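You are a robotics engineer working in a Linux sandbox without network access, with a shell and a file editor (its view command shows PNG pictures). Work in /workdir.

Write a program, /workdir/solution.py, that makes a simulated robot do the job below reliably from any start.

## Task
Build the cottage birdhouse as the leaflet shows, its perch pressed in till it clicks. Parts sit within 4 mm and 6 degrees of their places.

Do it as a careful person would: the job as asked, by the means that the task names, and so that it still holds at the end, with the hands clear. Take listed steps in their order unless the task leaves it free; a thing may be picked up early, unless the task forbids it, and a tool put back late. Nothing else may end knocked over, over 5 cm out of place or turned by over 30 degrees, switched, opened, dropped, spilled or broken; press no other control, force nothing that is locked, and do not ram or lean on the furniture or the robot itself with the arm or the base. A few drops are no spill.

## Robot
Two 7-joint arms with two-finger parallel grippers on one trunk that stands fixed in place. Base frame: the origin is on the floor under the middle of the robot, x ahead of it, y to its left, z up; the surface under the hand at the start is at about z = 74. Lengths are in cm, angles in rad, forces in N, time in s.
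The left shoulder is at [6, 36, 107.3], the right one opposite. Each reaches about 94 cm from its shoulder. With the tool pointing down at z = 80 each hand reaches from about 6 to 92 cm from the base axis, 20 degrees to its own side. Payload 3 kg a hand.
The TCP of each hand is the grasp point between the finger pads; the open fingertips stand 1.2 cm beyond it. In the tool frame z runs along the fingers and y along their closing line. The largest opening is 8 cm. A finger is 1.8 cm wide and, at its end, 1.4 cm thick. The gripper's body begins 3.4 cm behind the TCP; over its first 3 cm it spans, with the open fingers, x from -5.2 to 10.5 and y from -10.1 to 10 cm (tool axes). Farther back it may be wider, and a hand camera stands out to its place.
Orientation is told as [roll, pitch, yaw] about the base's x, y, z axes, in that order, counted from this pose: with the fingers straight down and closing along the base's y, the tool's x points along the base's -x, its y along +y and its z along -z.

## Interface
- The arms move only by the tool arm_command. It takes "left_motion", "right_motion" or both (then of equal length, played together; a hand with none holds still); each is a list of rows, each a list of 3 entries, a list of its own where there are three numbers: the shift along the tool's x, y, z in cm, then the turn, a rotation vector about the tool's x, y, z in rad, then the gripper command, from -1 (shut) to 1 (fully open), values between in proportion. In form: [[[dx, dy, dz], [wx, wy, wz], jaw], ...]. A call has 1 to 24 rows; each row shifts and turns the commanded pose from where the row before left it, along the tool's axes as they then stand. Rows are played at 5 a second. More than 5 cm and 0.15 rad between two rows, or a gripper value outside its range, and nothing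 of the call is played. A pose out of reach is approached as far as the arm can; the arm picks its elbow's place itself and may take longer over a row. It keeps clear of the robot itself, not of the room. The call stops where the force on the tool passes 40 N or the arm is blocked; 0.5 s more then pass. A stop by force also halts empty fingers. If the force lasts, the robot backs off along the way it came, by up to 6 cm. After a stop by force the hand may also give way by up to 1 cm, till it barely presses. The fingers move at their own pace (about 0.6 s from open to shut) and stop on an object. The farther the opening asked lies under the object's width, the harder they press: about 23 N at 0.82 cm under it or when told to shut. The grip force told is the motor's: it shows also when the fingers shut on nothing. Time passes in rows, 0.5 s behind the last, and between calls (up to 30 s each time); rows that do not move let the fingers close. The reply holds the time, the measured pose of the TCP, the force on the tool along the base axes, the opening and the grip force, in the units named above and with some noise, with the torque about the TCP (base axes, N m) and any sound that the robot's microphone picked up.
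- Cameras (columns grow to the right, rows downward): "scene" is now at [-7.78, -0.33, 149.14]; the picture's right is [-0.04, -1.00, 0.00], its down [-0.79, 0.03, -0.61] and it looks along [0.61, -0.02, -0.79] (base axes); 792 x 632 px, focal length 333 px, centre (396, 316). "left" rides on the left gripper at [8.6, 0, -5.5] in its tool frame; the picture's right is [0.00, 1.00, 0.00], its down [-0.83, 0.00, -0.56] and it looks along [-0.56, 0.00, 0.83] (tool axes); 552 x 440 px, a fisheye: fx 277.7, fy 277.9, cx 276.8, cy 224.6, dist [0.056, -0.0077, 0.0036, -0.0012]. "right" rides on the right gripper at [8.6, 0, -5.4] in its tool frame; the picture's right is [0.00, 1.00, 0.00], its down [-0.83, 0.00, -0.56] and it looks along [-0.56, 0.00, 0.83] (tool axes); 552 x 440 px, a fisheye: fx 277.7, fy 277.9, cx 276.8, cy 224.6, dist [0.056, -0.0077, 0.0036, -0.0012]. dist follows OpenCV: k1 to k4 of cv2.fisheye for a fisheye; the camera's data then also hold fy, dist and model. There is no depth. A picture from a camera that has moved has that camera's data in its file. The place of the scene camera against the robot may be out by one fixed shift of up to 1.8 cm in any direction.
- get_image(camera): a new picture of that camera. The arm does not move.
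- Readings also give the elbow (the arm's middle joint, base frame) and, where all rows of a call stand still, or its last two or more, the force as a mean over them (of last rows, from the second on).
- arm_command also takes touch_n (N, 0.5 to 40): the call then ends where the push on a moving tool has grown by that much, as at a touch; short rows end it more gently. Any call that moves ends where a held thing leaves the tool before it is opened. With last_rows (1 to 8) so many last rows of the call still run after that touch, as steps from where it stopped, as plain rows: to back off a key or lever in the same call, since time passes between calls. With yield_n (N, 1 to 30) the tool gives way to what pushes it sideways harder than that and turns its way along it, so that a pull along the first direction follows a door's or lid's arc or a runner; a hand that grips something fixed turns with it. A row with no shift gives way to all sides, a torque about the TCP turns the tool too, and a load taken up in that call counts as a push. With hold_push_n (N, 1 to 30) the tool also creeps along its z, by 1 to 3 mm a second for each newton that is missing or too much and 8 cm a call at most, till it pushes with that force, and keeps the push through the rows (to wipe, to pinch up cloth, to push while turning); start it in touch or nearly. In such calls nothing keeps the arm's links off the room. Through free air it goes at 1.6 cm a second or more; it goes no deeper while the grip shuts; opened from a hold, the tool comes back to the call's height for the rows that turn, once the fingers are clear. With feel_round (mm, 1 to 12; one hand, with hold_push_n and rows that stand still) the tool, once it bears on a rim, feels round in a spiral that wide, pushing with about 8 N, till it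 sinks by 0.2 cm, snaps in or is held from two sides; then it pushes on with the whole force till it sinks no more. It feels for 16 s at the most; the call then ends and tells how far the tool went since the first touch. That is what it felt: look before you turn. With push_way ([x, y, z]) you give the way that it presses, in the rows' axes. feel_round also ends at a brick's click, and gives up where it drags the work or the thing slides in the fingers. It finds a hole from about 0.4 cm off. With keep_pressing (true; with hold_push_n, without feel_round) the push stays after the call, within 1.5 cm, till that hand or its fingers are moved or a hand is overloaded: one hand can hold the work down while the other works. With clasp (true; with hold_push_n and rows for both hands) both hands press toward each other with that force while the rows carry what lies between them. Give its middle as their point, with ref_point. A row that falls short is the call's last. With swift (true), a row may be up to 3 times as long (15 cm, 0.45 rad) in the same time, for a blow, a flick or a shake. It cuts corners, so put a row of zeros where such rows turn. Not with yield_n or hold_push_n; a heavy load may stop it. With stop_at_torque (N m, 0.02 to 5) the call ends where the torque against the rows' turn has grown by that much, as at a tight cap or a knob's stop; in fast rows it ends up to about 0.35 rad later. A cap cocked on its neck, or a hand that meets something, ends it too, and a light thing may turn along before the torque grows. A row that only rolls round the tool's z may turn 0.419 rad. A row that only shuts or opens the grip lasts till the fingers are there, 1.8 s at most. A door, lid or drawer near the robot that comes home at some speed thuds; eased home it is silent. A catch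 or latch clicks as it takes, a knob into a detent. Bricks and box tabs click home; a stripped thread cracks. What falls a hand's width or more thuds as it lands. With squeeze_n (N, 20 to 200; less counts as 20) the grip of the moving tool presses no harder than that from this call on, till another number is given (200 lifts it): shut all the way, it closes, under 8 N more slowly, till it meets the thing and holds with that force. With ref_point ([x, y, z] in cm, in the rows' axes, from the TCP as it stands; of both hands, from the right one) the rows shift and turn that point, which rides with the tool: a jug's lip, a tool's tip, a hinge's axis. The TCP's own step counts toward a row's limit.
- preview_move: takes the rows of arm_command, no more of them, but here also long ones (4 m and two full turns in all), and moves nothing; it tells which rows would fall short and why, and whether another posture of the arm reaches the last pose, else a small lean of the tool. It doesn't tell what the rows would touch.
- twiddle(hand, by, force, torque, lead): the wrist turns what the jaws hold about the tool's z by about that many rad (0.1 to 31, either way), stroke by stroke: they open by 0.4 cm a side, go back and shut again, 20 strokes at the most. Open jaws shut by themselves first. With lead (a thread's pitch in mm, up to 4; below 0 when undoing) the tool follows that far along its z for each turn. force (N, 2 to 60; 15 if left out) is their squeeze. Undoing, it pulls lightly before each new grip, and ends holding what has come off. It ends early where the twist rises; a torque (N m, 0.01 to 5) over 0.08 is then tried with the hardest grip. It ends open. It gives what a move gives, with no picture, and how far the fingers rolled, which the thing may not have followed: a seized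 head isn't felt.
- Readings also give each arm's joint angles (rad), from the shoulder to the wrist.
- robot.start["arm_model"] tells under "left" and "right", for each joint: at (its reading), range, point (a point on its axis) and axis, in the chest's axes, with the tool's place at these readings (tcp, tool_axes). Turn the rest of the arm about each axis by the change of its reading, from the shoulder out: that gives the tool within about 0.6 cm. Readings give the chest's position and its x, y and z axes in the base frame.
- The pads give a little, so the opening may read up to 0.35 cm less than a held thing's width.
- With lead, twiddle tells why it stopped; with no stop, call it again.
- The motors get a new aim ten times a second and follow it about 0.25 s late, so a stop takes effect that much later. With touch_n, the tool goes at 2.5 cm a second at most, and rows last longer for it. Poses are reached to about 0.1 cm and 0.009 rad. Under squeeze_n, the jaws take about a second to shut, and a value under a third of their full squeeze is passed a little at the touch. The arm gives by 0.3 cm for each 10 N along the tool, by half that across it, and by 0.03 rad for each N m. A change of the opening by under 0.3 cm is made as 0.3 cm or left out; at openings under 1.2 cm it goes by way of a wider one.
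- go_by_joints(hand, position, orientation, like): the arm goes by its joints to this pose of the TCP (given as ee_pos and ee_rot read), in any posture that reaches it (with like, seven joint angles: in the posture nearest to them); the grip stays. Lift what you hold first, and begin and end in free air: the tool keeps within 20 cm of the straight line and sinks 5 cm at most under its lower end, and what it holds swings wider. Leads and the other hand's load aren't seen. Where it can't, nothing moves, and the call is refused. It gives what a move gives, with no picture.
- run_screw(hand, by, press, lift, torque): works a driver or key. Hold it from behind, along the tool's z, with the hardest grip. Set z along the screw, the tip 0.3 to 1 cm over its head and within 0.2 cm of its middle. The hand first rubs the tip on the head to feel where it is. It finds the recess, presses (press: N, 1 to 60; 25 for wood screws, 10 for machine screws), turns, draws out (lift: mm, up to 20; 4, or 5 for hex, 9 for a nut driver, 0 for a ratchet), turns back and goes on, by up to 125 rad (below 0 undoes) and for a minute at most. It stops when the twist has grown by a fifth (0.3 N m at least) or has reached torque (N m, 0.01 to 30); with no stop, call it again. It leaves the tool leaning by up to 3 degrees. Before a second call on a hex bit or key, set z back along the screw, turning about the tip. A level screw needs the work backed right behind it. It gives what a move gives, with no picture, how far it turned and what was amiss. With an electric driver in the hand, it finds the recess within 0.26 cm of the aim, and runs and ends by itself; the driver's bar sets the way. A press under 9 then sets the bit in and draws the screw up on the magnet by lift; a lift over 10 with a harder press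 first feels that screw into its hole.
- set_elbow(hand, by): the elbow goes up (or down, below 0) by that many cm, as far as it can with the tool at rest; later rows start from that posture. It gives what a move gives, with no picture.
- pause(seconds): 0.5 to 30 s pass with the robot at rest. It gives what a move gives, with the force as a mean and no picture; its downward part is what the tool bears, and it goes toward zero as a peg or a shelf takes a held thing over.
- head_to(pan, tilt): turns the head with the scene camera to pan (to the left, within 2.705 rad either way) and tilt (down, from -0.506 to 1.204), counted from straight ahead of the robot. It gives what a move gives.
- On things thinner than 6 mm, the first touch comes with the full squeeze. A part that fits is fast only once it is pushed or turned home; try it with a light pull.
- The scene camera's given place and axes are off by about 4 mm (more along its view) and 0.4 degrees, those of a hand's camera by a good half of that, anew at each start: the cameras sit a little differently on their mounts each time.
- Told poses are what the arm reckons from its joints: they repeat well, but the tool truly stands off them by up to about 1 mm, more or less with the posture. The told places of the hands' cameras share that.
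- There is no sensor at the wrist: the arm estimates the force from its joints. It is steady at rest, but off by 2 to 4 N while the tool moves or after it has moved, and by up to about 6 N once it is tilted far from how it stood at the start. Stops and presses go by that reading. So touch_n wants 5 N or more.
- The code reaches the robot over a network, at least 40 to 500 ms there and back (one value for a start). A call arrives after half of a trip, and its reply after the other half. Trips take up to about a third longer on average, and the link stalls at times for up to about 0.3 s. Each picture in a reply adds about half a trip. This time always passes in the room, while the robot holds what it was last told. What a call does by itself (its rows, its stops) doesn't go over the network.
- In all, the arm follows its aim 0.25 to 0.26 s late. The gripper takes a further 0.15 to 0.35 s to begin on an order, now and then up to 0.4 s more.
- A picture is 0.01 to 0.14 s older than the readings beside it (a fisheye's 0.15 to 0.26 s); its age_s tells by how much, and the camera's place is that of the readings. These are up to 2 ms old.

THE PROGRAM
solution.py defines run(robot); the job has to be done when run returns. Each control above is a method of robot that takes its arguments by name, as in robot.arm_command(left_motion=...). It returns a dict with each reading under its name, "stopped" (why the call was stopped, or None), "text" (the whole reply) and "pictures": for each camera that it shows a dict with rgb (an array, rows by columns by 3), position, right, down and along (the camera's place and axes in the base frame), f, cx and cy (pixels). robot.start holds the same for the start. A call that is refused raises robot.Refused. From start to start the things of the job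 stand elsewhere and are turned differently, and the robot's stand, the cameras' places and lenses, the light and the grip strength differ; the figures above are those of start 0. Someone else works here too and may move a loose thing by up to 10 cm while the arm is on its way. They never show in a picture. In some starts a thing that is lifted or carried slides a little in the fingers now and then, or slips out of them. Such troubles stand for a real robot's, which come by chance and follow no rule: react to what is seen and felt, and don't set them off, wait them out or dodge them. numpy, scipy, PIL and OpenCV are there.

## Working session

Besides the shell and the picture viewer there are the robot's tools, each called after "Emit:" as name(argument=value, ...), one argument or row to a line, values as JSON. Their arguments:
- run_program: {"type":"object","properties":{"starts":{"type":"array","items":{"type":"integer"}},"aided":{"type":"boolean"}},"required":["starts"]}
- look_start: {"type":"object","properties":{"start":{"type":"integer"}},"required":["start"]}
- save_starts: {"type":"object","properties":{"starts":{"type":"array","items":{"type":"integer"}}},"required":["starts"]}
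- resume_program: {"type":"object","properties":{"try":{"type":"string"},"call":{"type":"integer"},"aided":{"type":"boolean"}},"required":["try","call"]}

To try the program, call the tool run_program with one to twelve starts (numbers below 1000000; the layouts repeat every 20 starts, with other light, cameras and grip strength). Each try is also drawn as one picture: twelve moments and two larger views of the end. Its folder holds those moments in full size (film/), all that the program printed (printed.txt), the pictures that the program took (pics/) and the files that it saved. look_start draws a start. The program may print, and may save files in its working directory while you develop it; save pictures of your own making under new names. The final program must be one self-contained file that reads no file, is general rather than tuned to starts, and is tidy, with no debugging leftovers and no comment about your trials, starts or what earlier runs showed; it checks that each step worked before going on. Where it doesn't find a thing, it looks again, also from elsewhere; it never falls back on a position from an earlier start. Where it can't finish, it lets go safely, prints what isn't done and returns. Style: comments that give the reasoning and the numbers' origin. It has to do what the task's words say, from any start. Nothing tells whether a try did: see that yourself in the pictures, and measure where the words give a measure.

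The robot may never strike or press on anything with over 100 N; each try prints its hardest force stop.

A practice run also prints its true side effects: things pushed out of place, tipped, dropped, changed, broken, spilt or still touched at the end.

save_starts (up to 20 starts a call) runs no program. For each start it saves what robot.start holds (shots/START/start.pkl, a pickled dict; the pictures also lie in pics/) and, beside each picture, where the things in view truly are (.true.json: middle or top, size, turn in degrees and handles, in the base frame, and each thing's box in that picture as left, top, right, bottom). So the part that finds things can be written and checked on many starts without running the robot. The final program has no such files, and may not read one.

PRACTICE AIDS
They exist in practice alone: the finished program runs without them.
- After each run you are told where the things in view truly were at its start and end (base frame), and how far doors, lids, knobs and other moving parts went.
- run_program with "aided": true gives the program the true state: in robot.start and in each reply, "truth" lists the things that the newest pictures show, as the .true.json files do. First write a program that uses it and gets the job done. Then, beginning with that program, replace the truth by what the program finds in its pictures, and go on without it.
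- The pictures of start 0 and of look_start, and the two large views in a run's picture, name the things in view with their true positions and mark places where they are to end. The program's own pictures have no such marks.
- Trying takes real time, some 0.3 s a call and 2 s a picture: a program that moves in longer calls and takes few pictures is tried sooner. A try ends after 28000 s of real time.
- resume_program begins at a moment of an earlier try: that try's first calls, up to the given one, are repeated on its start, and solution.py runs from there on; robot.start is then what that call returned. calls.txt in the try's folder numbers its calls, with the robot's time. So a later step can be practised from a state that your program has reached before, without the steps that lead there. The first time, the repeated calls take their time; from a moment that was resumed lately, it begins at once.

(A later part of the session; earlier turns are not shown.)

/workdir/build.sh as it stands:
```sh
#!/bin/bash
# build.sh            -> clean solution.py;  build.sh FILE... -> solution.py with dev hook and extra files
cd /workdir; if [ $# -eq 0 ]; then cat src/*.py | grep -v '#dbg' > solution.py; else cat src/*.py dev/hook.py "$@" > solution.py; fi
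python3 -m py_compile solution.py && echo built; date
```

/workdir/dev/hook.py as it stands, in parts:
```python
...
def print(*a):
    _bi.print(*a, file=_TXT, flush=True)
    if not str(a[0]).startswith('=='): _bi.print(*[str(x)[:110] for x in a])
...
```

Emit:
run_program(
  starts=[301,302,313,314,315,317,318,319,320,323,327,336],
)

```text
start 301: the program ran to its end; ended at 1410 s after 696 calls; force stops 0; side effects: none; picture: runs/035_start301/film.png
truly, at the start (base frame, cm): birdhouse base middle [52.7, -8.3, 75.1], turned 43.0 degrees; nest plug middle [33.9, -56.3, 75.5], turned 89.0 degrees; seed cake middle [40.3, -62.3, 75.5], turned -120.0 degrees; corner post middle [38.4, 30.0, 80.8], turned -99.0 degrees; corner post middle [44.2, 29.1, 80.8], turned -99.0 degrees; corner post middle [49.9, 28.1, 80.8], turned -99.0 degrees; corner post middle [55.6, 27.1, 80.8], turned -99.0 degrees; window wall middle [37.1, 14.8, 80.3], turned -88.0 degrees; window wall middle [43.1, 15.0, 80.3], turned -88.0 degrees; entrance wall middle [48.6, 15.2, 82.9], turned -88.0 degrees; gable wall middle [54.8, 15.4, 82.9], turned -88.0 degrees; picket fence middle [39.3, -39.0, 77.4], turned -107.0 degrees; picket fence middle [44.3, -40.6, 77.4], turned -107.0 degrees; birdhouse roof middle [61.2, -35.9, 79.0], turned -34.0 degrees; carved finch middle [30.8, -8.8, 74.9], turned 115.0 degrees; perch middle [33.5, -19.7, 74.6], turned -87.0 degrees
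truly, at the end (base frame, cm): birdhouse base middle [55.4, -3.0, 75.1], turned -90.0 degrees; nest plug middle [58.0, -2.9, 76.3], turned 94.0 degrees; seed cake middle [47.8, -3.0, 76.3], turned -42.0 degrees; corner post middle [62.9, -8.4, 80.8], turned -179.0 degrees; corner post middle [62.9, 2.5, 80.8], turned 179.0 degrees; corner post middle [52.9, -8.5, 80.8], turned -90.0 degrees; corner post middle [52.9, 2.5, 80.8], turned -89.0 degrees; window wall middle [57.9, -8.5, 81.7], turned -180.0 degrees; window wall middle [57.8, 2.5, 81.7], turned -179.0 degrees; entrance wall middle [52.4, -3.1, 84.3], turned -90.0 degrees; gable wall middle [62.9, -3.0, 84.3], turned -90.0 degrees; picket fence middle [47.2, -9.0, 77.6], turned 90.0 degrees; picket fence middle [47.1, 2.9, 77.6], turned -90.0 degrees; birdhouse roof middle [58.0, -3.0, 90.0], turned -89.0 degrees; carved finch middle [58.0, -2.6, 96.4], turned -90.0 degrees; perch middle [50.2, -3.1, 82.2], turned -90.0 degrees
base: the base has slipped out of the fingers
seed cake: the jaws missed the seed cake
seed cake: the seed cake has slipped out of the fingers
perch: there is no way to take the perch
The birdhouse is built.

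start 302: the program ran to its end; ended at 1450 s after 701 calls; force stops 0; side effects: none; picture: runs/035_start302/film.png
truly, at the start (base frame, cm): birdhouse base middle [51.2, -5.5, 75.1], turned 86.0 degrees; nest plug middle [44.4, -58.4, 75.5], turned -88.0 degrees; seed cake middle [51.8, -24.3, 75.5], turned 169.0 degrees; corner post middle [47.0, 32.8, 80.8], turned -69.0 degrees; corner post middle [52.4, 34.9, 80.8], turned -69.0 degrees; corner post middle [57.8, 36.9, 80.8], turned -69.0 degrees; corner post middle [63.2, 39.0, 80.8], turned -69.0 degrees; window wall middle [27.2, 18.2, 80.3], turned -98.0 degrees; window wall middle [33.1, 17.3, 80.3], turned -98.0 degrees; entrance wall middle [38.6, 16.5, 82.9], turned -98.0 degrees; gable wall middle [44.7, 15.6, 82.9], turned -98.0 degrees; picket fence middle [30.0, -36.6, 77.4], turned -55.0 degrees; picket fence middle [34.3, -33.6, 77.4], turned -55.0 degrees; birdhouse roof middle [59.3, -37.7, 79.0], turned -171.0 degrees; carved finch middle [36.6, -52.6, 74.9], turned 40.0 degrees; perch middle [28.7, -9.5, 74.6], turned -71.0 degrees
truly, at the end (base frame, cm): birdhouse base middle [53.4, -3.1, 75.1], turned -90.0 degrees; nest plug middle [55.8, -3.2, 76.3], turned -17.0 degrees; seed cake middle [45.7, -3.2, 76.3], turned 146.0 degrees; corner post middle [50.8, 2.4, 80.8], turned -90.0 degrees; corner post middle [50.7, -8.6, 80.8], turned 180.0 degrees; corner post middle [60.9, 2.3, 80.8], turned 178.0 degrees; corner post middle [60.8, -8.7, 80.8], turned -179.0 degrees; window wall middle [55.7, -8.7, 81.7], turned 0.0 degrees; window wall middle [55.8, 2.4, 81.7], turned -180.0 degrees; entrance wall middle [50.2, -3.1, 84.3], turned -90.0 degrees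; gable wall middle [60.8, -3.1, 84.3], turned -90.0 degrees; picket fence middle [45.0, -9.1, 77.6], turned 90.0 degrees; picket fence middle [45.1, 2.9, 77.6], turned 90.0 degrees; birdhouse roof middle [55.7, -3.1, 90.0], turned 90.0 degrees; carved finch middle [55.7, -2.7, 96.4], turned -90.0 degrees; perch middle [48.0, -3.1, 82.2], turned -90.0 degrees
base: the base has slipped out of the fingers
base: the base is not where it should be
corner post 3: the corner post has slipped out of the fingers
The birdhouse is built.

start 313: the program ran to its end; ended at 1213 s after 630 calls; force stops 0; side effects: none; picture: runs/035_start313/film.png
truly, at the start (base frame, cm): birdhouse base middle [72.4, -7.3, 75.1], turned -25.0 degrees; nest plug middle [49.7, -48.0, 75.5], turned 79.0 degrees; seed cake middle [43.4, -56.8, 75.5], turned 92.0 degrees; corner post middle [54.7, 36.2, 80.8], turned -91.0 degrees; corner post middle [60.5, 36.1, 80.8], turned -91.0 degrees; corner post middle [66.3, 36.0, 80.8], turned -91.0 degrees; corner post middle [72.1, 35.9, 80.8], turned -91.0 degrees; window wall middle [59.4, 16.9, 80.3], turned -78.0 degrees; window wall middle [65.2, 18.2, 80.3], turned -78.0 degrees; entrance wall middle [70.6, 19.4, 82.9], turned -78.0 degrees; gable wall middle [76.7, 20.7, 82.9], turned -78.0 degrees; picket fence middle [46.1, -30.8, 77.4], turned -111.0 degrees; picket fence middle [51.0, -32.7, 77.4], turned -111.0 degrees; birdhouse roof middle [72.5, -35.8, 79.0], turned 144.0 degrees; carved finch middle [44.5, -11.8, 74.9], turned -177.0 degrees; perch middle [53.8, -10.2, 74.6], turned -116.0 degrees
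truly, at the end (base frame, cm): birdhouse base middle [53.0, -3.0, 75.1], turned -90.0 degrees; nest plug middle [55.5, -3.1, 76.3], turned 99.0 degrees; seed cake middle [45.3, -3.1, 76.3], turned 102.0 degrees; corner post middle [50.5, 2.5, 80.8], turned -180.0 degrees; corner post middle [50.5, -8.5, 80.8], turned 178.0 degrees; corner post middle [60.5, 2.5, 80.8], turned 179.0 degrees; corner post middle [60.5, -8.5, 80.8], turned -179.0 degrees; window wall middle [55.6, -8.5, 81.7], turned -180.0 degrees; window wall middle [55.6, 2.5, 81.7], turned -180.0 degrees; entrance wall middle [50.1, -3.0, 84.3], turned -90.0 degrees; gable wall middle [60.6, -3.0, 84.3], turned -90.0 degrees; picket fence middle [44.7, -9.0, 77.6], turned 90.0 degrees; picket fence middle [44.7, 3.0, 77.6], turned 90.0 degrees; birdhouse roof middle [55.5, -3.0, 90.0], turned 90.0 degrees; carved finch middle [55.5, -2.5, 96.4], turned -89.0 degrees; perch middle [47.8, -3.0, 82.2], turned -90.0 degrees
The birdhouse is built.

start 314: the program ran to its end; ended at 1248 s after 624 calls; force stops 0; side effects: none; picture: runs/035_start314/film.png
truly, at the start (base frame, cm): birdhouse base middle [68.1, -7.1, 75.1], turned -5.0 degrees; nest plug middle [42.9, -57.3, 75.5], turned 137.0 degrees; seed cake middle [44.7, -49.5, 75.5], turned -93.0 degrees; corner post middle [44.2, 31.7, 80.8], turned -103.0 degrees; corner post middle [49.8, 30.4, 80.8], turned -103.0 degrees; corner post middle [55.5, 29.1, 80.8], turned -103.0 degrees; corner post middle [61.1, 27.8, 80.8], turned -103.0 degrees; window wall middle [54.1, 13.7, 80.3], turned -83.0 degrees; window wall middle [60.1, 14.4, 80.3], turned -83.0 degrees; entrance wall middle [65.6, 15.1, 82.9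], turned -83.0 degrees; gable wall middle [71.7, 15.8, 82.9], turned -83.0 degrees; picket fence middle [54.6, -39.7, 77.4], turned -91.0 degrees; picket fence middle [59.8, -39.8, 77.4], turned -91.0 degrees; birdhouse roof middle [77.6, -50.4, 79.0], turned 65.0 degrees; carved finch middle [71.1, -24.1, 74.9], turned -169.0 degrees; perch middle [50.0, -16.1, 74.6], turned -84.0 degrees
truly, at the end (base frame, cm): birdhouse base middle [52.9, -5.0, 75.1], turned -90.0 degrees; nest plug middle [55.4, -5.1, 76.3], turned 151.0 degrees; seed cake middle [45.2, -5.1, 76.3], turned -84.0 degrees; corner post middle [60.4, -10.5, 80.8], turned -179.0 degrees; corner post middle [60.4, 0.5, 80.8], turned 179.0 degrees; corner post middle [50.4, -10.5, 80.8], turned -179.0 degrees; corner post middle [50.4, 0.5, 80.8], turned -180.0 degrees; window wall middle [55.5, -10.5, 81.7], turned -180.0 degrees; window wall middle [55.4, 0.5, 81.7], turned -180.0 degrees; entrance wall middle [49.9, -5.0, 84.3], turned -90.0 degrees; gable wall middle [60.4, -4.9, 84.3], turned -90.0 degrees; picket fence middle [44.6, -11.1, 77.6], turned 90.0 degrees; picket fence middle [44.6, 1.0, 77.6], turned 91.0 degrees; birdhouse roof middle [55.5, -5.0, 90.0], turned 90.0 degrees; carved finch middle [55.6, -4.6, 96.4], turned -90.0 degrees; perch middle [47.6, -5.0, 82.2], turned -90.0 degrees
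The birdhouse is built.

start 315: the program ran to its end; ended at 1288 s after 588 calls; force stops 0; side effects: none; picture: runs/035_start315/film.png
truly, at the start (base frame, cm): birdhouse base middle [69.8, 6.2, 75.1], turned -113.0 degrees; nest plug middle [65.8, -40.4, 75.5], turned 30.0 degrees; seed cake middle [46.1, -41.2, 75.5], turned -63.0 degrees; corner post middle [50.8, 45.2, 80.8], turned -101.0 degrees; corner post middle [56.5, 44.1, 80.8], turned -101.0 degrees; corner post middle [62.2, 43.0, 80.8], turned -101.0 degrees; corner post middle [67.9, 41.9, 80.8], turned -101.0 degrees; window wall middle [51.6, 30.3, 80.3], turned -98.0 degrees; window wall middle [57.5, 29.5, 80.3], turned -98.0 degrees; entrance wall middle [63.0, 28.8, 82.9], turned -98.0 degrees; gable wall middle [69.1, 27.9, 82.9], turned -98.0 degrees; picket fence middle [50.1, -22.7, 77.4], turned -87.0 degrees; picket fence middle [55.3, -22.4, 77.4], turned -87.0 degrees; birdhouse roof middle [71.2, -21.4, 79.0], turned 50.0 degrees; carved finch middle [47.1, 7.5, 74.9], turned 59.0 degrees; perch middle [49.1, 0.8, 74.6], turned -107.0 degrees
truly, at the end (base frame, cm): birdhouse base middle [53.0, -0.9, 75.1], turned -90.0 degrees; seed cake middle [45.3, -1.0, 76.3], turned -6.0 degrees; corner post middle [60.6, -6.4, 80.8], turned -179.0 degrees; corner post middle [60.5, 4.6, 80.8], turned 179.0 degrees; corner post middle [50.5, -6.4, 80.8], turned 179.0 degrees; corner post middle [50.5, 4.6, 80.8], turned -90.0 degrees; window wall middle [55.6, -6.4, 81.7], turned -180.0 degrees; entrance wall middle [50.0, -0.9, 84.3], turned -90.0 degrees; gable wall middle [60.5, -0.9, 84.3], turned -90.0 degrees; picket fence middle [44.7, -6.9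, 77.6], turned -90.0 degrees; picket fence middle [44.7, 5.1, 77.6], turned -90.0 degrees; birdhouse roof middle [55.4, -0.9, 90.0], turned 90.0 degrees; carved finch middle [55.4, -0.5, 96.4], turned -91.0 degrees; perch middle [47.7, -0.9, 82.2], turned -90.0 degrees; post rack middle [59.4, 43.6, 75.1], turned -101.0 degrees; trim rack middle [52.9, -25.8, 75.0], turned -87.0 degrees
The birdhouse is built.

start 317: the program ran to its end; ended at 1567 s after 812 calls; force stops 0; side effects: none; picture: runs/035_start317/film.png
truly, at the start (base frame, cm): birdhouse base middle [64.2, -24.2, 75.1], turned 173.0 degrees; nest plug middle [56.3, -65.5, 75.5], turned -49.0 degrees; seed cake middle [36.4, -53.1, 75.5], turned -92.0 degrees; corner post middle [47.2, 25.4, 80.8], turned -100.0 degrees; corner post middle [52.9, 24.4, 80.8], turned -100.0 degrees; corner post middle [58.6, 23.4, 80.8], turned -100.0 degrees; corner post middle [64.4, 22.4, 80.8], turned -100.0 degrees; window wall middle [40.7, 4.4, 80.3], turned -78.0 degrees; window wall middle [46.5, 5.7, 80.3], turned -78.0 degrees; entrance wall middle [52.0, 6.8, 82.9], turned -78.0 degrees; gable wall middle [58.0, 8.1, 82.9], turned -78.0 degrees; picket fence middle [41.3, -38.7, 77.4], turned -89.0 degrees; picket fence middle [46.5, -38.5, 77.4], turned -89.0 degrees; birdhouse roof middle [68.1, -49.4, 79.0], turned 57.0 degrees; carved finch middle [34.2, -33.2, 74.9], turned 75.0 degrees; perch middle [47.9, -22.2, 74.6], turned -74.0 degrees
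truly, at the end (base frame, cm): birdhouse base middle [53.0, -13.1, 75.1], turned -90.0 degrees; nest plug middle [55.4, -13.1, 76.3], turned 29.0 degrees; seed cake middle [45.2, -13.0, 76.3], turned -129.0 degrees; corner post middle [60.5, -18.6, 80.8], turned 180.0 degrees; corner post middle [60.5, -7.6, 80.8], turned -180.0 degrees; corner post middle [50.5, -18.5, 80.8], turned 180.0 degrees; corner post middle [50.5, -7.5, 80.8], turned 180.0 degrees; window wall middle [55.5, -18.6, 81.7], turned 180.0 degrees; window wall middle [55.5, -7.6, 81.7], turned 179.0 degrees; entrance wall middle [50.1, -13.0, 84.3], turned -90.0 degrees; gable wall middle [60.5, -13.1, 84.3], turned -90.0 degrees; picket fence middle [41.3, -38.7, 77.4], turned -89.0 degrees; picket fence middle [46.5, -38.5, 77.4], turned -89.0 degrees; birdhouse roof middle [70.7, -57.8, 79.0], turned 58.0 degrees; carved finch middle [34.2, -33.2, 74.9], turned 75.0 degrees; perch middle [48.0, -54.0, 74.6], turned 90.0 degrees
perch: there is no way to take the perch
perch: there is no way to take the perch
perch: there is no way to take the perch
perch: there is no way to take the perch
perch: there is no way to take the perch
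perch: there is no way to take the perch
perch: there is no way to take the perch
Not done: perch, picket fence 1, picket fence 2, roof, finch, turn of the finch

start 318: the program ran to its end; ended at 1224 s after 609 calls; force stops 0; side effects: none; picture: runs/035_start318/film.png
truly, at the start (base frame, cm): birdhouse base middle [50.9, 7.6, 75.1], turned 82.0 degrees; nest plug middle [39.4, -37.2, 75.5], turned 101.0 degrees; seed cake middle [34.8, -50.3, 75.5], turned -27.0 degrees; corner post middle [47.8, 42.7, 80.8], turned -83.0 degrees; corner post middle [53.5, 43.5, 80.8], turned -83.0 degrees; corner post middle [59.3, 44.2, 80.8], turned -83.0 degrees; corner post middle [65.1, 44.9, 80.8], turned -83.0 degrees; window wall middle [47.7, 27.7, 80.3], turned -91.0 degrees; window wall middle [53.7, 27.6, 80.3], turned -91.0 degrees; entrance wall middle [59.3, 27.5, 82.9], turned -91.0 degrees; gable wall middle [65.4, 27.4, 82.9], turned -91.0 degrees; picket fence middle [34.7, -19.7, 77.4], turned -80.0 degrees; picket fence middle [39.8, -18.8, 77.4], turned -80.0 degrees; birdhouse roof middle [55.8, -28.7, 79.0], turned 169.0 degrees; carved finch middle [31.9, -35.9, 74.9], turned -101.0 degrees; perch middle [45.7, -6.3, 74.6], turned -87.0 degrees
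truly, at the end (base frame, cm): birdhouse base middle [53.0, -0.9, 75.1], turned -90.0 degrees; nest plug middle [55.5, -1.0, 76.3], turned -173.0 degrees; seed cake middle [45.3, -1.0, 76.3], turned 124.0 degrees; corner post middle [50.4, 4.6, 80.8], turned -180.0 degrees; corner post middle [50.4, -6.4, 80.8], turned -179.0 degrees; corner post middle [60.5, 4.6, 80.8], turned 179.0 degrees; corner post middle [60.5, -6.5, 80.8], turned -179.0 degrees; window wall middle [55.6, -6.5, 81.7], turned 180.0 degrees; window wall middle [55.5, 4.6, 81.7], turned 180.0 degrees; entrance wall middle [49.8, -0.8, 84.3], turned -90.0 degrees; gable wall middle [60.4, -0.9, 84.3], turned -90.0 degrees; picket fence middle [44.7, -6.9, 77.6], turned -90.0 degrees; picket fence middle [44.7, 5.0, 77.6], turned -90.0 degrees; birdhouse roof middle [55.3, -0.9, 90.0], turned 90.0 degrees; carved finch middle [55.3, -0.4, 96.4], turned -90.0 degrees; perch middle [47.6, -0.9, 82.1], turned -90.0 degrees
The birdhouse is built.

start 319: the program ran to its end; ended at 1081 s after 572 calls; force stops 0; side effects: none; picture: runs/035_start319/film.png
truly, at the start (base frame, cm): birdhouse base middle [64.1, -2.5, 75.1], turned -114.0 degrees; nest plug middle [58.7, -40.6, 75.5], turned -166.0 degrees; seed cake middle [50.7, -54.5, 75.5], turned 26.0 degrees; corner post middle [49.5, 33.3, 80.8], turned -79.0 degrees; corner post middle [55.2, 34.5, 80.8], turned -79.0 degrees; corner post middle [60.9, 35.6, 80.8], turned -79.0 degrees; corner post middle [66.6, 36.7, 80.8], turned -79.0 degrees; window wall middle [46.9, 19.6, 80.3], turned -93.0 degrees; window wall middle [52.9, 19.3, 80.3], turned -93.0 degrees; entrance wall middle [58.4, 18.9,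 82.9], turned -93.0 degrees; gable wall middle [64.6, 18.6, 82.9], turned -93.0 degrees; picket fence middle [46.2, -28.5, 77.4], turned -93.0 degrees; picket fence middle [51.4, -28.8, 77.4], turned -93.0 degrees; birdhouse roof middle [77.9, -31.6, 79.0], turned -77.0 degrees; carved finch middle [61.3, -23.4, 74.9], turned 3.0 degrees; perch middle [46.1, -14.5, 74.6], turned -74.0 degrees
truly, at the end (base frame, cm): birdhouse base middle [53.0, -1.0, 75.1], turned -90.0 degrees; nest plug middle [55.5, -1.0, 76.3], turned -112.0 degrees; seed cake middle [45.3, -1.1, 76.3], turned 34.0 degrees; corner post middle [60.6, -6.5, 80.8], turned -179.0 degrees; corner post middle [60.6, 4.5, 80.8], turned 179.0 degrees; corner post middle [50.5, -6.5, 80.8], turned 180.0 degrees; corner post middle [50.5, 4.5, 80.8], turned 180.0 degrees; window wall middle [55.6, -6.4, 81.7], turned 180.0 degrees; window wall middle [55.6, 4.5, 81.7], turned 180.0 degrees; entrance wall middle [50.0, -0.9, 84.3], turned -90.0 degrees; gable wall middle [60.6, -1.0, 84.3], turned -90.0 degrees; picket fence middle [44.7, -7.0, 77.6], turned 90.0 degrees; picket fence middle [44.7, 5.0, 77.6], turned 90.0 degrees; birdhouse roof middle [55.5, -0.9, 90.0], turned -90.0 degrees; carved finch middle [55.4, -0.5, 96.4], turned -90.0 degrees; perch middle [47.8, -0.9, 82.2], turned -90.0 degrees
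The birdhouse is built.

start 320: the program ran to its end; ended at 1420 s after 616 calls; force stops 0; side effects: none; picture: runs/035_start320/film.png
truly, at the start (base frame, cm): birdhouse base middle [65.3, 2.4, 75.1], turned -2.0 degrees; nest plug middle [36.4, -45.1, 75.5], turned 44.0 degrees; seed cake middle [32.3, -13.9, 75.5], turned -149.0 degrees; corner post middle [35.7, 41.5, 80.8], turned -107.0 degrees; corner post middle [41.3, 39.8, 80.8], turned -107.0 degrees; corner post middle [46.8, 38.0, 80.8], turned -107.0 degrees; corner post middle [52.3, 36.3, 80.8], turned -107.0 degrees; window wall middle [31.3, 20.7, 80.3], turned -89.0 degrees; window wall middle [37.3, 20.9, 80.3], turned -89.0 degrees; entrance wall middle [42.8, 20.9, 82.9], turned -89.0 degrees; gable wall middle [49.0, 21.1, 82.9], turned -89.0 degrees; picket fence middle [34.3, -27.7, 77.4], turned -98.0 degrees; picket fence middle [39.5, -28.5, 77.4], turned -98.0 degrees; birdhouse roof middle [54.9, -31.1, 79.0], turned 178.0 degrees; carved finch middle [43.6, -6.1, 74.9], turned 55.0 degrees; perch middle [43.1, -13.6, 74.6], turned -100.0 degrees
truly, at the end (base frame, cm): birdhouse base middle [55.1, -1.0, 75.1], turned -90.0 degrees; nest plug middle [57.7, -1.0, 76.3], turned 170.0 degrees; seed cake middle [47.4, -1.1, 76.3], turned -71.0 degrees; corner post middle [62.7, -6.4, 80.8], turned -178.0 degrees; corner post middle [62.6, 4.6, 80.8], turned 178.0 degrees; corner post middle [52.6, -6.5, 80.8], turned 180.0 degrees; corner post middle [52.6, 4.5, 80.8], turned -179.0 degrees; window wall middle [57.6, -6.5, 81.7], turned 0.0 degrees; window wall middle [57.6, 4.6, 81.7], turned -179.0 degrees; entrance wall middle [52.1, -1.0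, 84.3], turned -90.0 degrees; gable wall middle [62.6, -0.9, 84.3], turned -90.0 degrees; picket fence middle [46.8, -7.0, 77.6], turned 90.0 degrees; picket fence middle [46.8, 5.0, 77.6], turned 90.0 degrees; birdhouse roof middle [57.6, -0.9, 90.0], turned 91.0 degrees; carved finch middle [57.6, -0.5, 96.4], turned -89.0 degrees; perch middle [49.9, -1.0, 82.2], turned -90.0 degrees
The birdhouse is built.

start 323: the program ran to its end; ended at 1491 s after 793 calls; force stops 0; side effects: none; picture: runs/035_start323/film.png
truly, at the start (base frame, cm): birdhouse base middle [61.3, -14.0, 75.1], turned 91.0 degrees; nest plug middle [52.1, -34.3, 75.5], turned -153.0 degrees; seed cake middle [54.2, -54.2, 75.5], turned 38.0 degrees; corner post middle [46.3, 34.1, 80.8], turned -107.0 degrees; corner post middle [51.9, 32.4, 80.8], turned -107.0 degrees; corner post middle [57.4, 30.7, 80.8], turned -107.0 degrees; corner post middle [63.0, 29.0, 80.8], turned -107.0 degrees; window wall middle [46.9, 15.5, 80.3], turned -104.0 degrees; window wall middle [52.8, 14.0, 80.3], turned -104.0 degrees; entrance wall middle [58.1, 12.7, 82.9], turned -104.0 degrees; gable wall middle [64.1, 11.2, 82.9], turned -104.0 degrees; picket fence middle [38.0, -33.7, 77.4], turned -89.0 degrees; picket fence middle [43.2, -33.7, 77.4], turned -89.0 degrees; birdhouse roof middle [69.2, -41.6, 79.0], turned -162.0 degrees; carved finch middle [43.9, -3.1, 74.9], turned -100.0 degrees; perch middle [39.7, -13.0, 74.6], turned -79.0 degrees
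truly, at the end (base frame, cm): birdhouse base middle [59.0, -9.0, 75.1], turned -90.0 degrees; nest plug middle [61.4, -9.0, 76.3], turned -112.0 degrees; seed cake middle [51.2, -9.1, 76.3], turned 107.0 degrees; corner post middle [66.5, -14.4, 80.8], turned -179.0 degrees; corner post middle [66.4, -3.4, 80.8], turned -178.0 degrees; corner post middle [56.5, -14.5, 80.8], turned 178.0 degrees; corner post middle [56.4, -3.5, 80.8], turned -179.0 degrees; window wall middle [61.5, -14.5, 81.7], turned -179.0 degrees; window wall middle [61.4, -3.5, 81.7], turned -180.0 degrees; entrance wall middle [56.1, -8.9, 84.3], turned -90.0 degrees; gable wall middle [66.5, -9.0, 84.3], turned -90.0 degrees; picket fence middle [38.0, -33.7, 77.4], turned -89.0 degrees; picket fence middle [43.2, -33.7, 77.4], turned -89.0 degrees; birdhouse roof middle [69.2, -41.6, 79.0], turned -162.0 degrees; carved finch middle [43.9, -3.1, 74.9], turned -100.0 degrees; perch middle [36.0, -15.0, 74.6], turned 0.0 degrees
perch: there is no way to take the perch
perch: there is no way to take the perch
perch: there is no way to take the perch
perch: there is no way to take the perch
perch: there is no way to take the perch
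perch: there is no way to take the perch
perch: there is no way to take the perch
Not done: perch, picket fence 1, picket fence 2, roof, finch, turn of the finch

start 327: the program ran to its end; ended at 1560 s after 714 calls; force stops 0; side effects: none; picture: runs/035_start327/film.png
truly, at the start (base frame, cm): birdhouse base middle [66.7, 4.7, 75.1], turned -90.0 degrees; nest plug middle [59.7, -48.5, 75.5], turned 77.0 degrees; seed cake middle [46.0, -42.0, 75.5], turned -78.0 degrees; corner post middle [54.8, 38.7, 80.8], turned -69.0 degrees; corner post middle [60.2, 40.8, 80.8], turned -69.0 degrees; corner post middle [65.6, 43.0, 80.8], turned -69.0 degrees; corner post middle [71.0, 45.1, 80.8], turned -69.0 degrees; window wall middle [61.8, 26.1, 80.3], turned -94.0 degrees; window wall middle [67.7, 25.7, 80.3], turned -94.0 degrees; entrance wall middle [73.3, 25.3, 82.9], turned -94.0 degrees; gable wall middle [79.4, 25.0, 82.9], turned -94.0 degrees; picket fence middle [47.3, -25.4, 77.4], turned -76.0 degrees; picket fence middle [52.4, -24.1, 77.4], turned -76.0 degrees; birdhouse roof middle [69.1, -22.3, 79.0], turned 6.0 degrees; carved finch middle [51.3, -5.9, 74.9], turned -119.0 degrees; perch middle [61.9, -9.2, 74.6], turned -107.0 degrees
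truly, at the end (base frame, cm): birdhouse base middle [56.7, -0.5, 75.1], turned -90.0 degrees; seed cake middle [49.0, -0.6, 76.3], turned 4.0 degrees; corner post middle [64.2, -6.1, 80.8], turned 180.0 degrees; corner post middle [54.2, -6.0, 80.8], turned 180.0 degrees; corner post middle [54.2, 5.0, 80.8], turned 180.0 degrees; window wall middle [59.1, -6.0, 81.7], turned 180.0 degrees; entrance wall middle [53.7, -0.6, 84.3], turned -90.0 degrees; gable wall middle [64.2, -0.6, 84.3], turned -90.0 degrees; picket fence middle [46.1, -6.4, 76.8], turned 90.0 degrees; picket fence middle [48.4, 5.5, 77.6], turned -90.0 degrees; birdhouse roof middle [59.3, -0.6, 90.0], turned -90.0 degrees; carved finch middle [59.3, -0.2, 96.4], turned -90.0 degrees; perch middle [51.4, -0.5, 82.2], turned -90.0 degrees; post rack middle [62.9, 41.9, 75.1], turned -69.0 degrees; trim rack middle [50.6, -27.9, 75.0], turned -75.0 degrees
base: the jaws missed the finch
picket fence 2: the base is not where it should be
The birdhouse is built.

start 336: the program ran to its end; ended at 1367 s after 610 calls; force stops 0; side effects: none; picture: runs/035_start336/film.png
truly, at the start (base frame, cm): birdhouse base middle [57.1, 1.8, 75.1], turned -126.0 degrees; nest plug middle [40.5, -43.7, 75.5], turned 127.0 degrees; seed cake middle [71.2, -54.8, 75.5], turned -111.0 degrees; corner post middle [58.5, 38.6, 80.8], turned -84.0 degrees; corner post middle [64.2, 39.2, 80.8], turned -84.0 degrees; corner post middle [70.0, 39.9, 80.8], turned -84.0 degrees; corner post middle [75.7, 40.5, 80.8], turned -84.0 degrees; window wall middle [42.6, 24.7, 80.3], turned -91.0 degrees; window wall middle [48.6, 24.6, 80.3], turned -91.0 degrees; entrance wall middle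 [54.1, 24.5, 82.9], turned -91.0 degrees; gable wall middle [60.3, 24.4, 82.9], turned -91.0 degrees; picket fence middle [44.0, -27.0, 77.4], turned -77.0 degrees; picket fence middle [49.0, -25.8, 77.4], turned -77.0 degrees; birdhouse roof middle [67.7, -28.9, 79.0], turned 112.0 degrees; carved finch middle [55.5, -53.2, 74.9], turned 142.0 degrees; perch middle [52.4, -18.0, 74.6], turned -103.0 degrees
truly, at the end (base frame, cm): birdhouse base middle [53.0, -1.1, 75.1], turned -90.0 degrees; nest plug middle [55.5, -1.0, 76.3], turned -118.0 degrees; seed cake middle [45.3, -1.1, 76.3], turned -44.0 degrees; corner post middle [60.6, -6.6, 80.8], turned -179.0 degrees; corner post middle [60.5, 4.5, 80.8], turned 179.0 degrees; corner post middle [50.6, -6.5, 80.8], turned 178.0 degrees; corner post middle [50.6, 4.5, 80.8], turned -179.0 degrees; window wall middle [55.6, -6.6, 81.7], turned 180.0 degrees; window wall middle [55.6, 4.5, 81.7], turned -180.0 degrees; entrance wall middle [50.1, -1.0, 84.3], turned -90.0 degrees; gable wall middle [60.6, -1.0, 84.3], turned -90.0 degrees; picket fence middle [44.8, -7.1, 77.6], turned 90.0 degrees; picket fence middle [44.7, 4.9, 77.6], turned -90.0 degrees; birdhouse roof middle [55.6, -1.0, 90.0], turned 90.0 degrees; carved finch middle [55.6, -0.6, 96.4], turned -89.0 degrees; perch middle [47.9, -1.0, 82.2], turned -90.0 degrees
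The birdhouse is built.
```

```bash
cd /workdir && ls runs/035_start327 runs/035_start327/film; ls runs/035_start327/pics | wc -l; ls runs/035_start327/pics | tail -62 | grep png | tr '\n' ' '; head -3 runs/035_start327/calls.txt; cat dev/hook.py; cat dev/mk.py
```

```text
runs/035_start327:
calls.txt
film
film.png
pics
printed.txt
solution.py

runs/035_start327/film:
00_0s.png
01_47s.png
02_116s.png
03_172s.png
04_253s.png
05_357s.png
06_556s.png
07_767s.png
08_950s.png
09_1120s.png
10_1380s.png
11_1560s.png
222
559_right.png 562_right.png 565_right.png 571_right.png 596_right.png 599_right.png 610_right.png 621_right.png 625_right.png 628_right.png 635_right.png 644_right.png 654_right.png 663_left.png 667_left.png 670_left.png 674_left.png 680_right.png 684_right.png 691_right.png 697_right.png 707_right.png 711_right.png 718_right.png 726_left.png 738_left.png 742_left.png 745_left.png 751_left.png 760_left.png 769_left.png 1 1.7 s arm_command
2 4.3 s arm_command
3 5.5 s arm_command


# ---- development hook: records every view, saves the state after each step, resumes
import pickle as _pk, base64 as _b64, traceback as _tb, time as _time
_LOG = []; _CALLS = []
import builtins as _bi
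_TXT = open('log.txt', 'w')
def dbg(*a): _bi.print('   .', *a, file=_TXT, flush=True)
def print(*a):
    _bi.print(*a, file=_TXT, flush=True)
    if not str(a[0]).startswith('=='): _bi.print(*[str(x)[:110] for x in a])
_SHAPES = {s.name: s for s in globals().values() if isinstance(s, Shape)}
_JOB = []
def _state(job):
    ix = lambda h: None if h is None else h.side if isinstance(h, Arm) else job.things.index(h)
    extra = {k: v for k, v in job.__dict__.items() if k not in ('robot', 'things', 'left', 'right', 'arms', 'base') and not callable(v)}
    return dict(things=[(t.name, t.local.copy(), ix(t.holder)) for t in job.things], extra=extra, seats=[t.seat for t in job.things],
                arms=[dict(aim=a.aim.copy(), jaw=a.jaw, calibrated=a.calibrated, width=a.width, mount=a.mount, load=ix(a.load)) for a in job.arms])
def _restore(job, st):
    job.things = [Thing(_SHAPES[n], T) for n, T, _ in st['things']]
    ob = lambda h: None if h is None else getattr(job, h) if isinstance(h, str) else job.things[h]
    for t, (_, _, h) in zip(job.things, st['things']): t.holder = ob(h)
    for t, T in zip(job.things, st.get('seats', ())): t.seat = T
    for a, d in zip(job.arms, st['arms']): a.__dict__.update(d, load=ob(d['load']))
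    job.__dict__.update(st['extra']); job.base = (job.every(BASE) or [None])[0]
class _Robot:
    def __init__(s, r): s.r, s.n, s.start, s.last = r, 0, r.start, r.start
    def __getattr__(s, k):
        if k == 'Refused': return s.r.Refused
        def f(**a):
            s.n += 1; s.last = getattr(s.r, k)(**a)
            if k == 'get_image': s.image = s.last
            else: _CALLS.append((s.n, k, a, {q: x for q, x in s.last.items() if q not in ('pictures', 'truth') and (q != 'text' or k != 'arm_command' or len(x) < 3000)}))
            t = s.last.get('text', '')
            if s.last.get('stopped') or 'sound' in t.lower() or 'heard' in t.lower():
                dbg('call', s.n, k, 'stopped:', s.last.get('stopped'), '|', [l[:150] for l in t.split('\n') if ('sound' in l.lower() or 'heard' in l.lower()) and 'truth' not in l])
            return s.last
        return f
_look0 = Arm.look
def _look(self):
    v = _look0(self); r = self.robot.image
    v.n = len(_LOG); v.truth = r.get('truth')
    _LOG.append(dict(side=self.side, pic={k: x for k, x in r['pictures'][self.side].items() if k != 'rgb'}, opening=self.opening, mount=self.mount,
                     aim=self.aim, pose=self.pose, call=self.robot.n, truth=v.truth, state=_state(_JOB[0]) if _JOB else None))
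    return v
Arm.look = _look
def _save(): _pk.dump(_LOG, open('views.pkl', 'wb')); _pk.dump(_CALLS, open('calls.pkl', 'wb'))
np.set_printoptions(precision=3, suppress=True, linewidth=160)
_FROM, _TO, _STATE, _CALL0 = None, None, None, 0
def _dev_run(robot):
    robot = _Robot(robot)
    robot.n = _CALL0
    job = Job(robot); _JOB.append(job); states = {}
    if _STATE: _restore(job, _pk.loads(_b64.b64decode(_STATE)))
    steps = job.steps(); names = [n for n, _ in steps]
    ix = lambda k: [i for i, n in enumerate(names) if k in n][0]; lo = ix(_FROM) if _FROM else 0; hi = ix(_TO) + 1 if _TO else len(names)
    def wrap_step(name, action):
        def f():
            print('==', name, 'call', robot.n, 'clock', job.left.reply['clock'], job.right.reply['clock'], 'cpu', round(_time.process_time()))
            if name not in states and robot.n:
                job.left.reply = job.right.reply = robot.pause(seconds=0.5)
                states[name] = dict(call=robot.n, state=_state(job)); _pk.dump(states, open('states.pkl', 'wb'))
            action()
        return name, f
    try:
        steps = [wrap_step(*s) for s in steps[lo:hi]]
        if hi < len(names): steps.append(wrap_step(names[hi], lambda: None))
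        if hasattr(job, 'work'): job.work(steps)
        else:
            for _, f in steps: f()
    except Exception:
        _bi.print(_tb.format_exc()[-900:])
    finally: _save()
def run(robot): _dev_run(robot)
# mk.py [-f STEP RUNDIR] [-t STEP] [extra files]: dev build; with -f prints the call to resume from
import sys,pickle,base64,subprocess,glob
a=sys.argv[1:]; out=''
if '-f' in a:
    k=a.index('-f'); step,run=a[k+1:k+3]; del a[k:k+3]
    d=glob.glob('/workdir/runs/%s*'%run)[0]; s=[v for k,v in pickle.load(open(d+'/states.pkl','rb')).items() if step in k][0]
    out+=f'_FROM={step!r}; _CALL0={s["call"]}; _STATE={base64.b64encode(pickle.dumps(s["state"]))!r}\n'
    print('resume',d.split('/')[-1],'call',s['call'],[l for l in open(d+'/calls.txt') if l.startswith('%d '%s['call'])])
if '-t' in a:
    k=a.index('-t'); out+=f'_TO={a[k+1]!r}\n'; del a[k:k+2]
open('/workdir/dev/_cfg.py','w').write(out)
subprocess.run(['/workdir/build.sh','dev/_cfg.py',*a])
```

View /workdir/runs/035_start327/film.png

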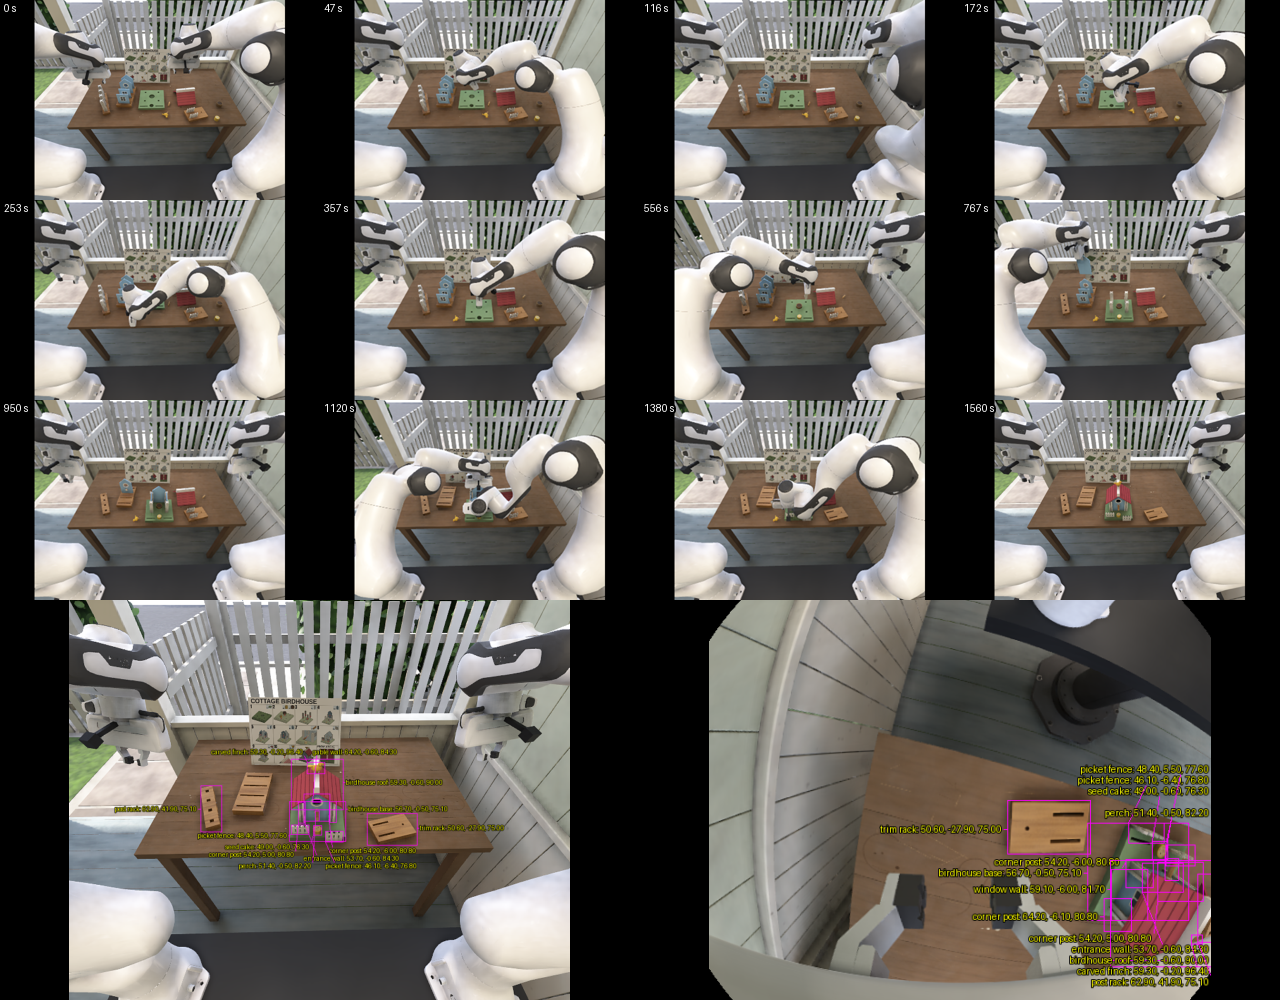

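```bash
cd /workdir && ls runs/035_start327/pics | grep png | tail -48 | tr '\n' ' '; cat runs/035_start327/pics/596_right.json | head -c 600; python3 - <<'EOF'
import glob,cv2,numpy as np,json
fs=sorted(glob.glob('/workdir/runs/035_start327/pics/*.png'))
fs=[f for f in fs if 596<=int(f.split('/')[-1][:3])<=711]
print(len(fs))
ims=[]
for f in fs:
    im=cv2.resize(cv2.imread(f),(368,293),interpolation=cv2.INTER_AREA); cv2.putText(im,f.split('/')[-1][:-4],(5,18),0,.6,(0,255,255),2); ims.append(im)
while len(ims)%5: ims.append(ims[0]*0)
cv2.imwrite('/workdir/view/m.png',np.vstack([np.hstack(ims[i:i+5]) for i in range(0,len(ims),5)]))
EOF
```

```text
435_left.png 439_left.png 450_left.png 458_left.png 469_left.png 473_left.png 483_left.png 492_left.png 502_left.png 506_left.png 517_left.png 524_right.png 535_right.png 544_right.png 548_right.png 551_right.png 555_right.png 559_right.png 562_right.png 565_right.png 571_right.png 596_right.png 599_right.png 610_right.png 621_right.png 625_right.png 628_right.png 635_right.png 644_right.png 654_right.png 663_left.png 667_left.png 670_left.png 674_left.png 680_right.png 684_right.png 691_right.png 697_right.png 707_right.png 711_right.png 718_right.png 726_left.png 738_left.png 742_left.png 745_left.png 751_left.png 760_left.png 769_left.png {"position": [50.82, -0.76, 93.4], "right": [0.0034, -0.9996, -0.028], "down": [-0.9886, 0.0009, -0.1509], "along": [0.1509, 0.0282, -0.9882], "f": 277.7, "cx": 276.8, "cy": 224.6, "fy": 277.9, "dist": [0.056, -0.0077, 0.0036, -0.0012], "model": "fisheye", "age_s": 0.243}19
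```

View /workdir/view/m.png

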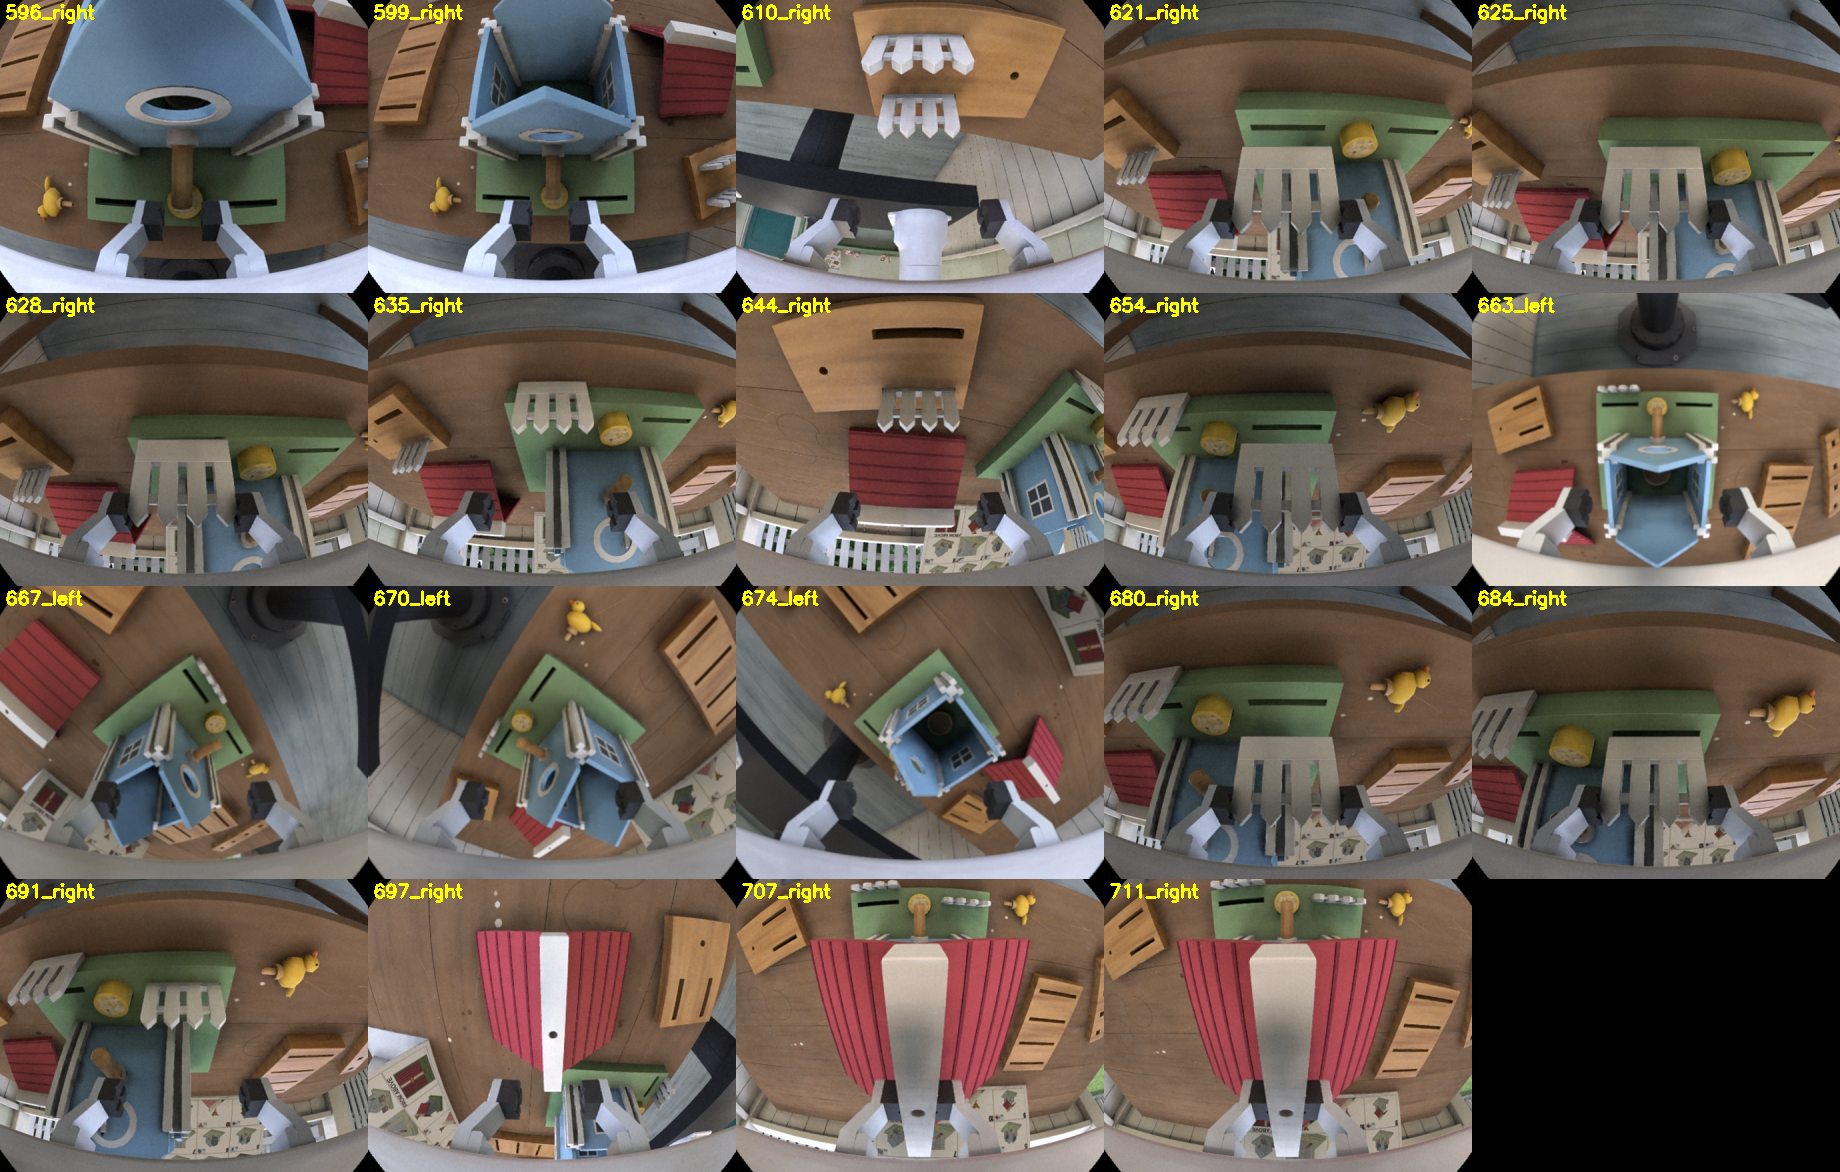

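Emit:
save_starts(
  starts=[317,323,327],
)

```text
shots/317: start.pkl, pics/000_scene.true.json, pics/000_right.true.json, pics/000_left.true.json
shots/323: start.pkl, pics/000_scene.true.json, pics/000_right.true.json, pics/000_left.true.json
shots/327: start.pkl, pics/000_scene.true.json, pics/000_right.true.json, pics/000_left.true.json
```

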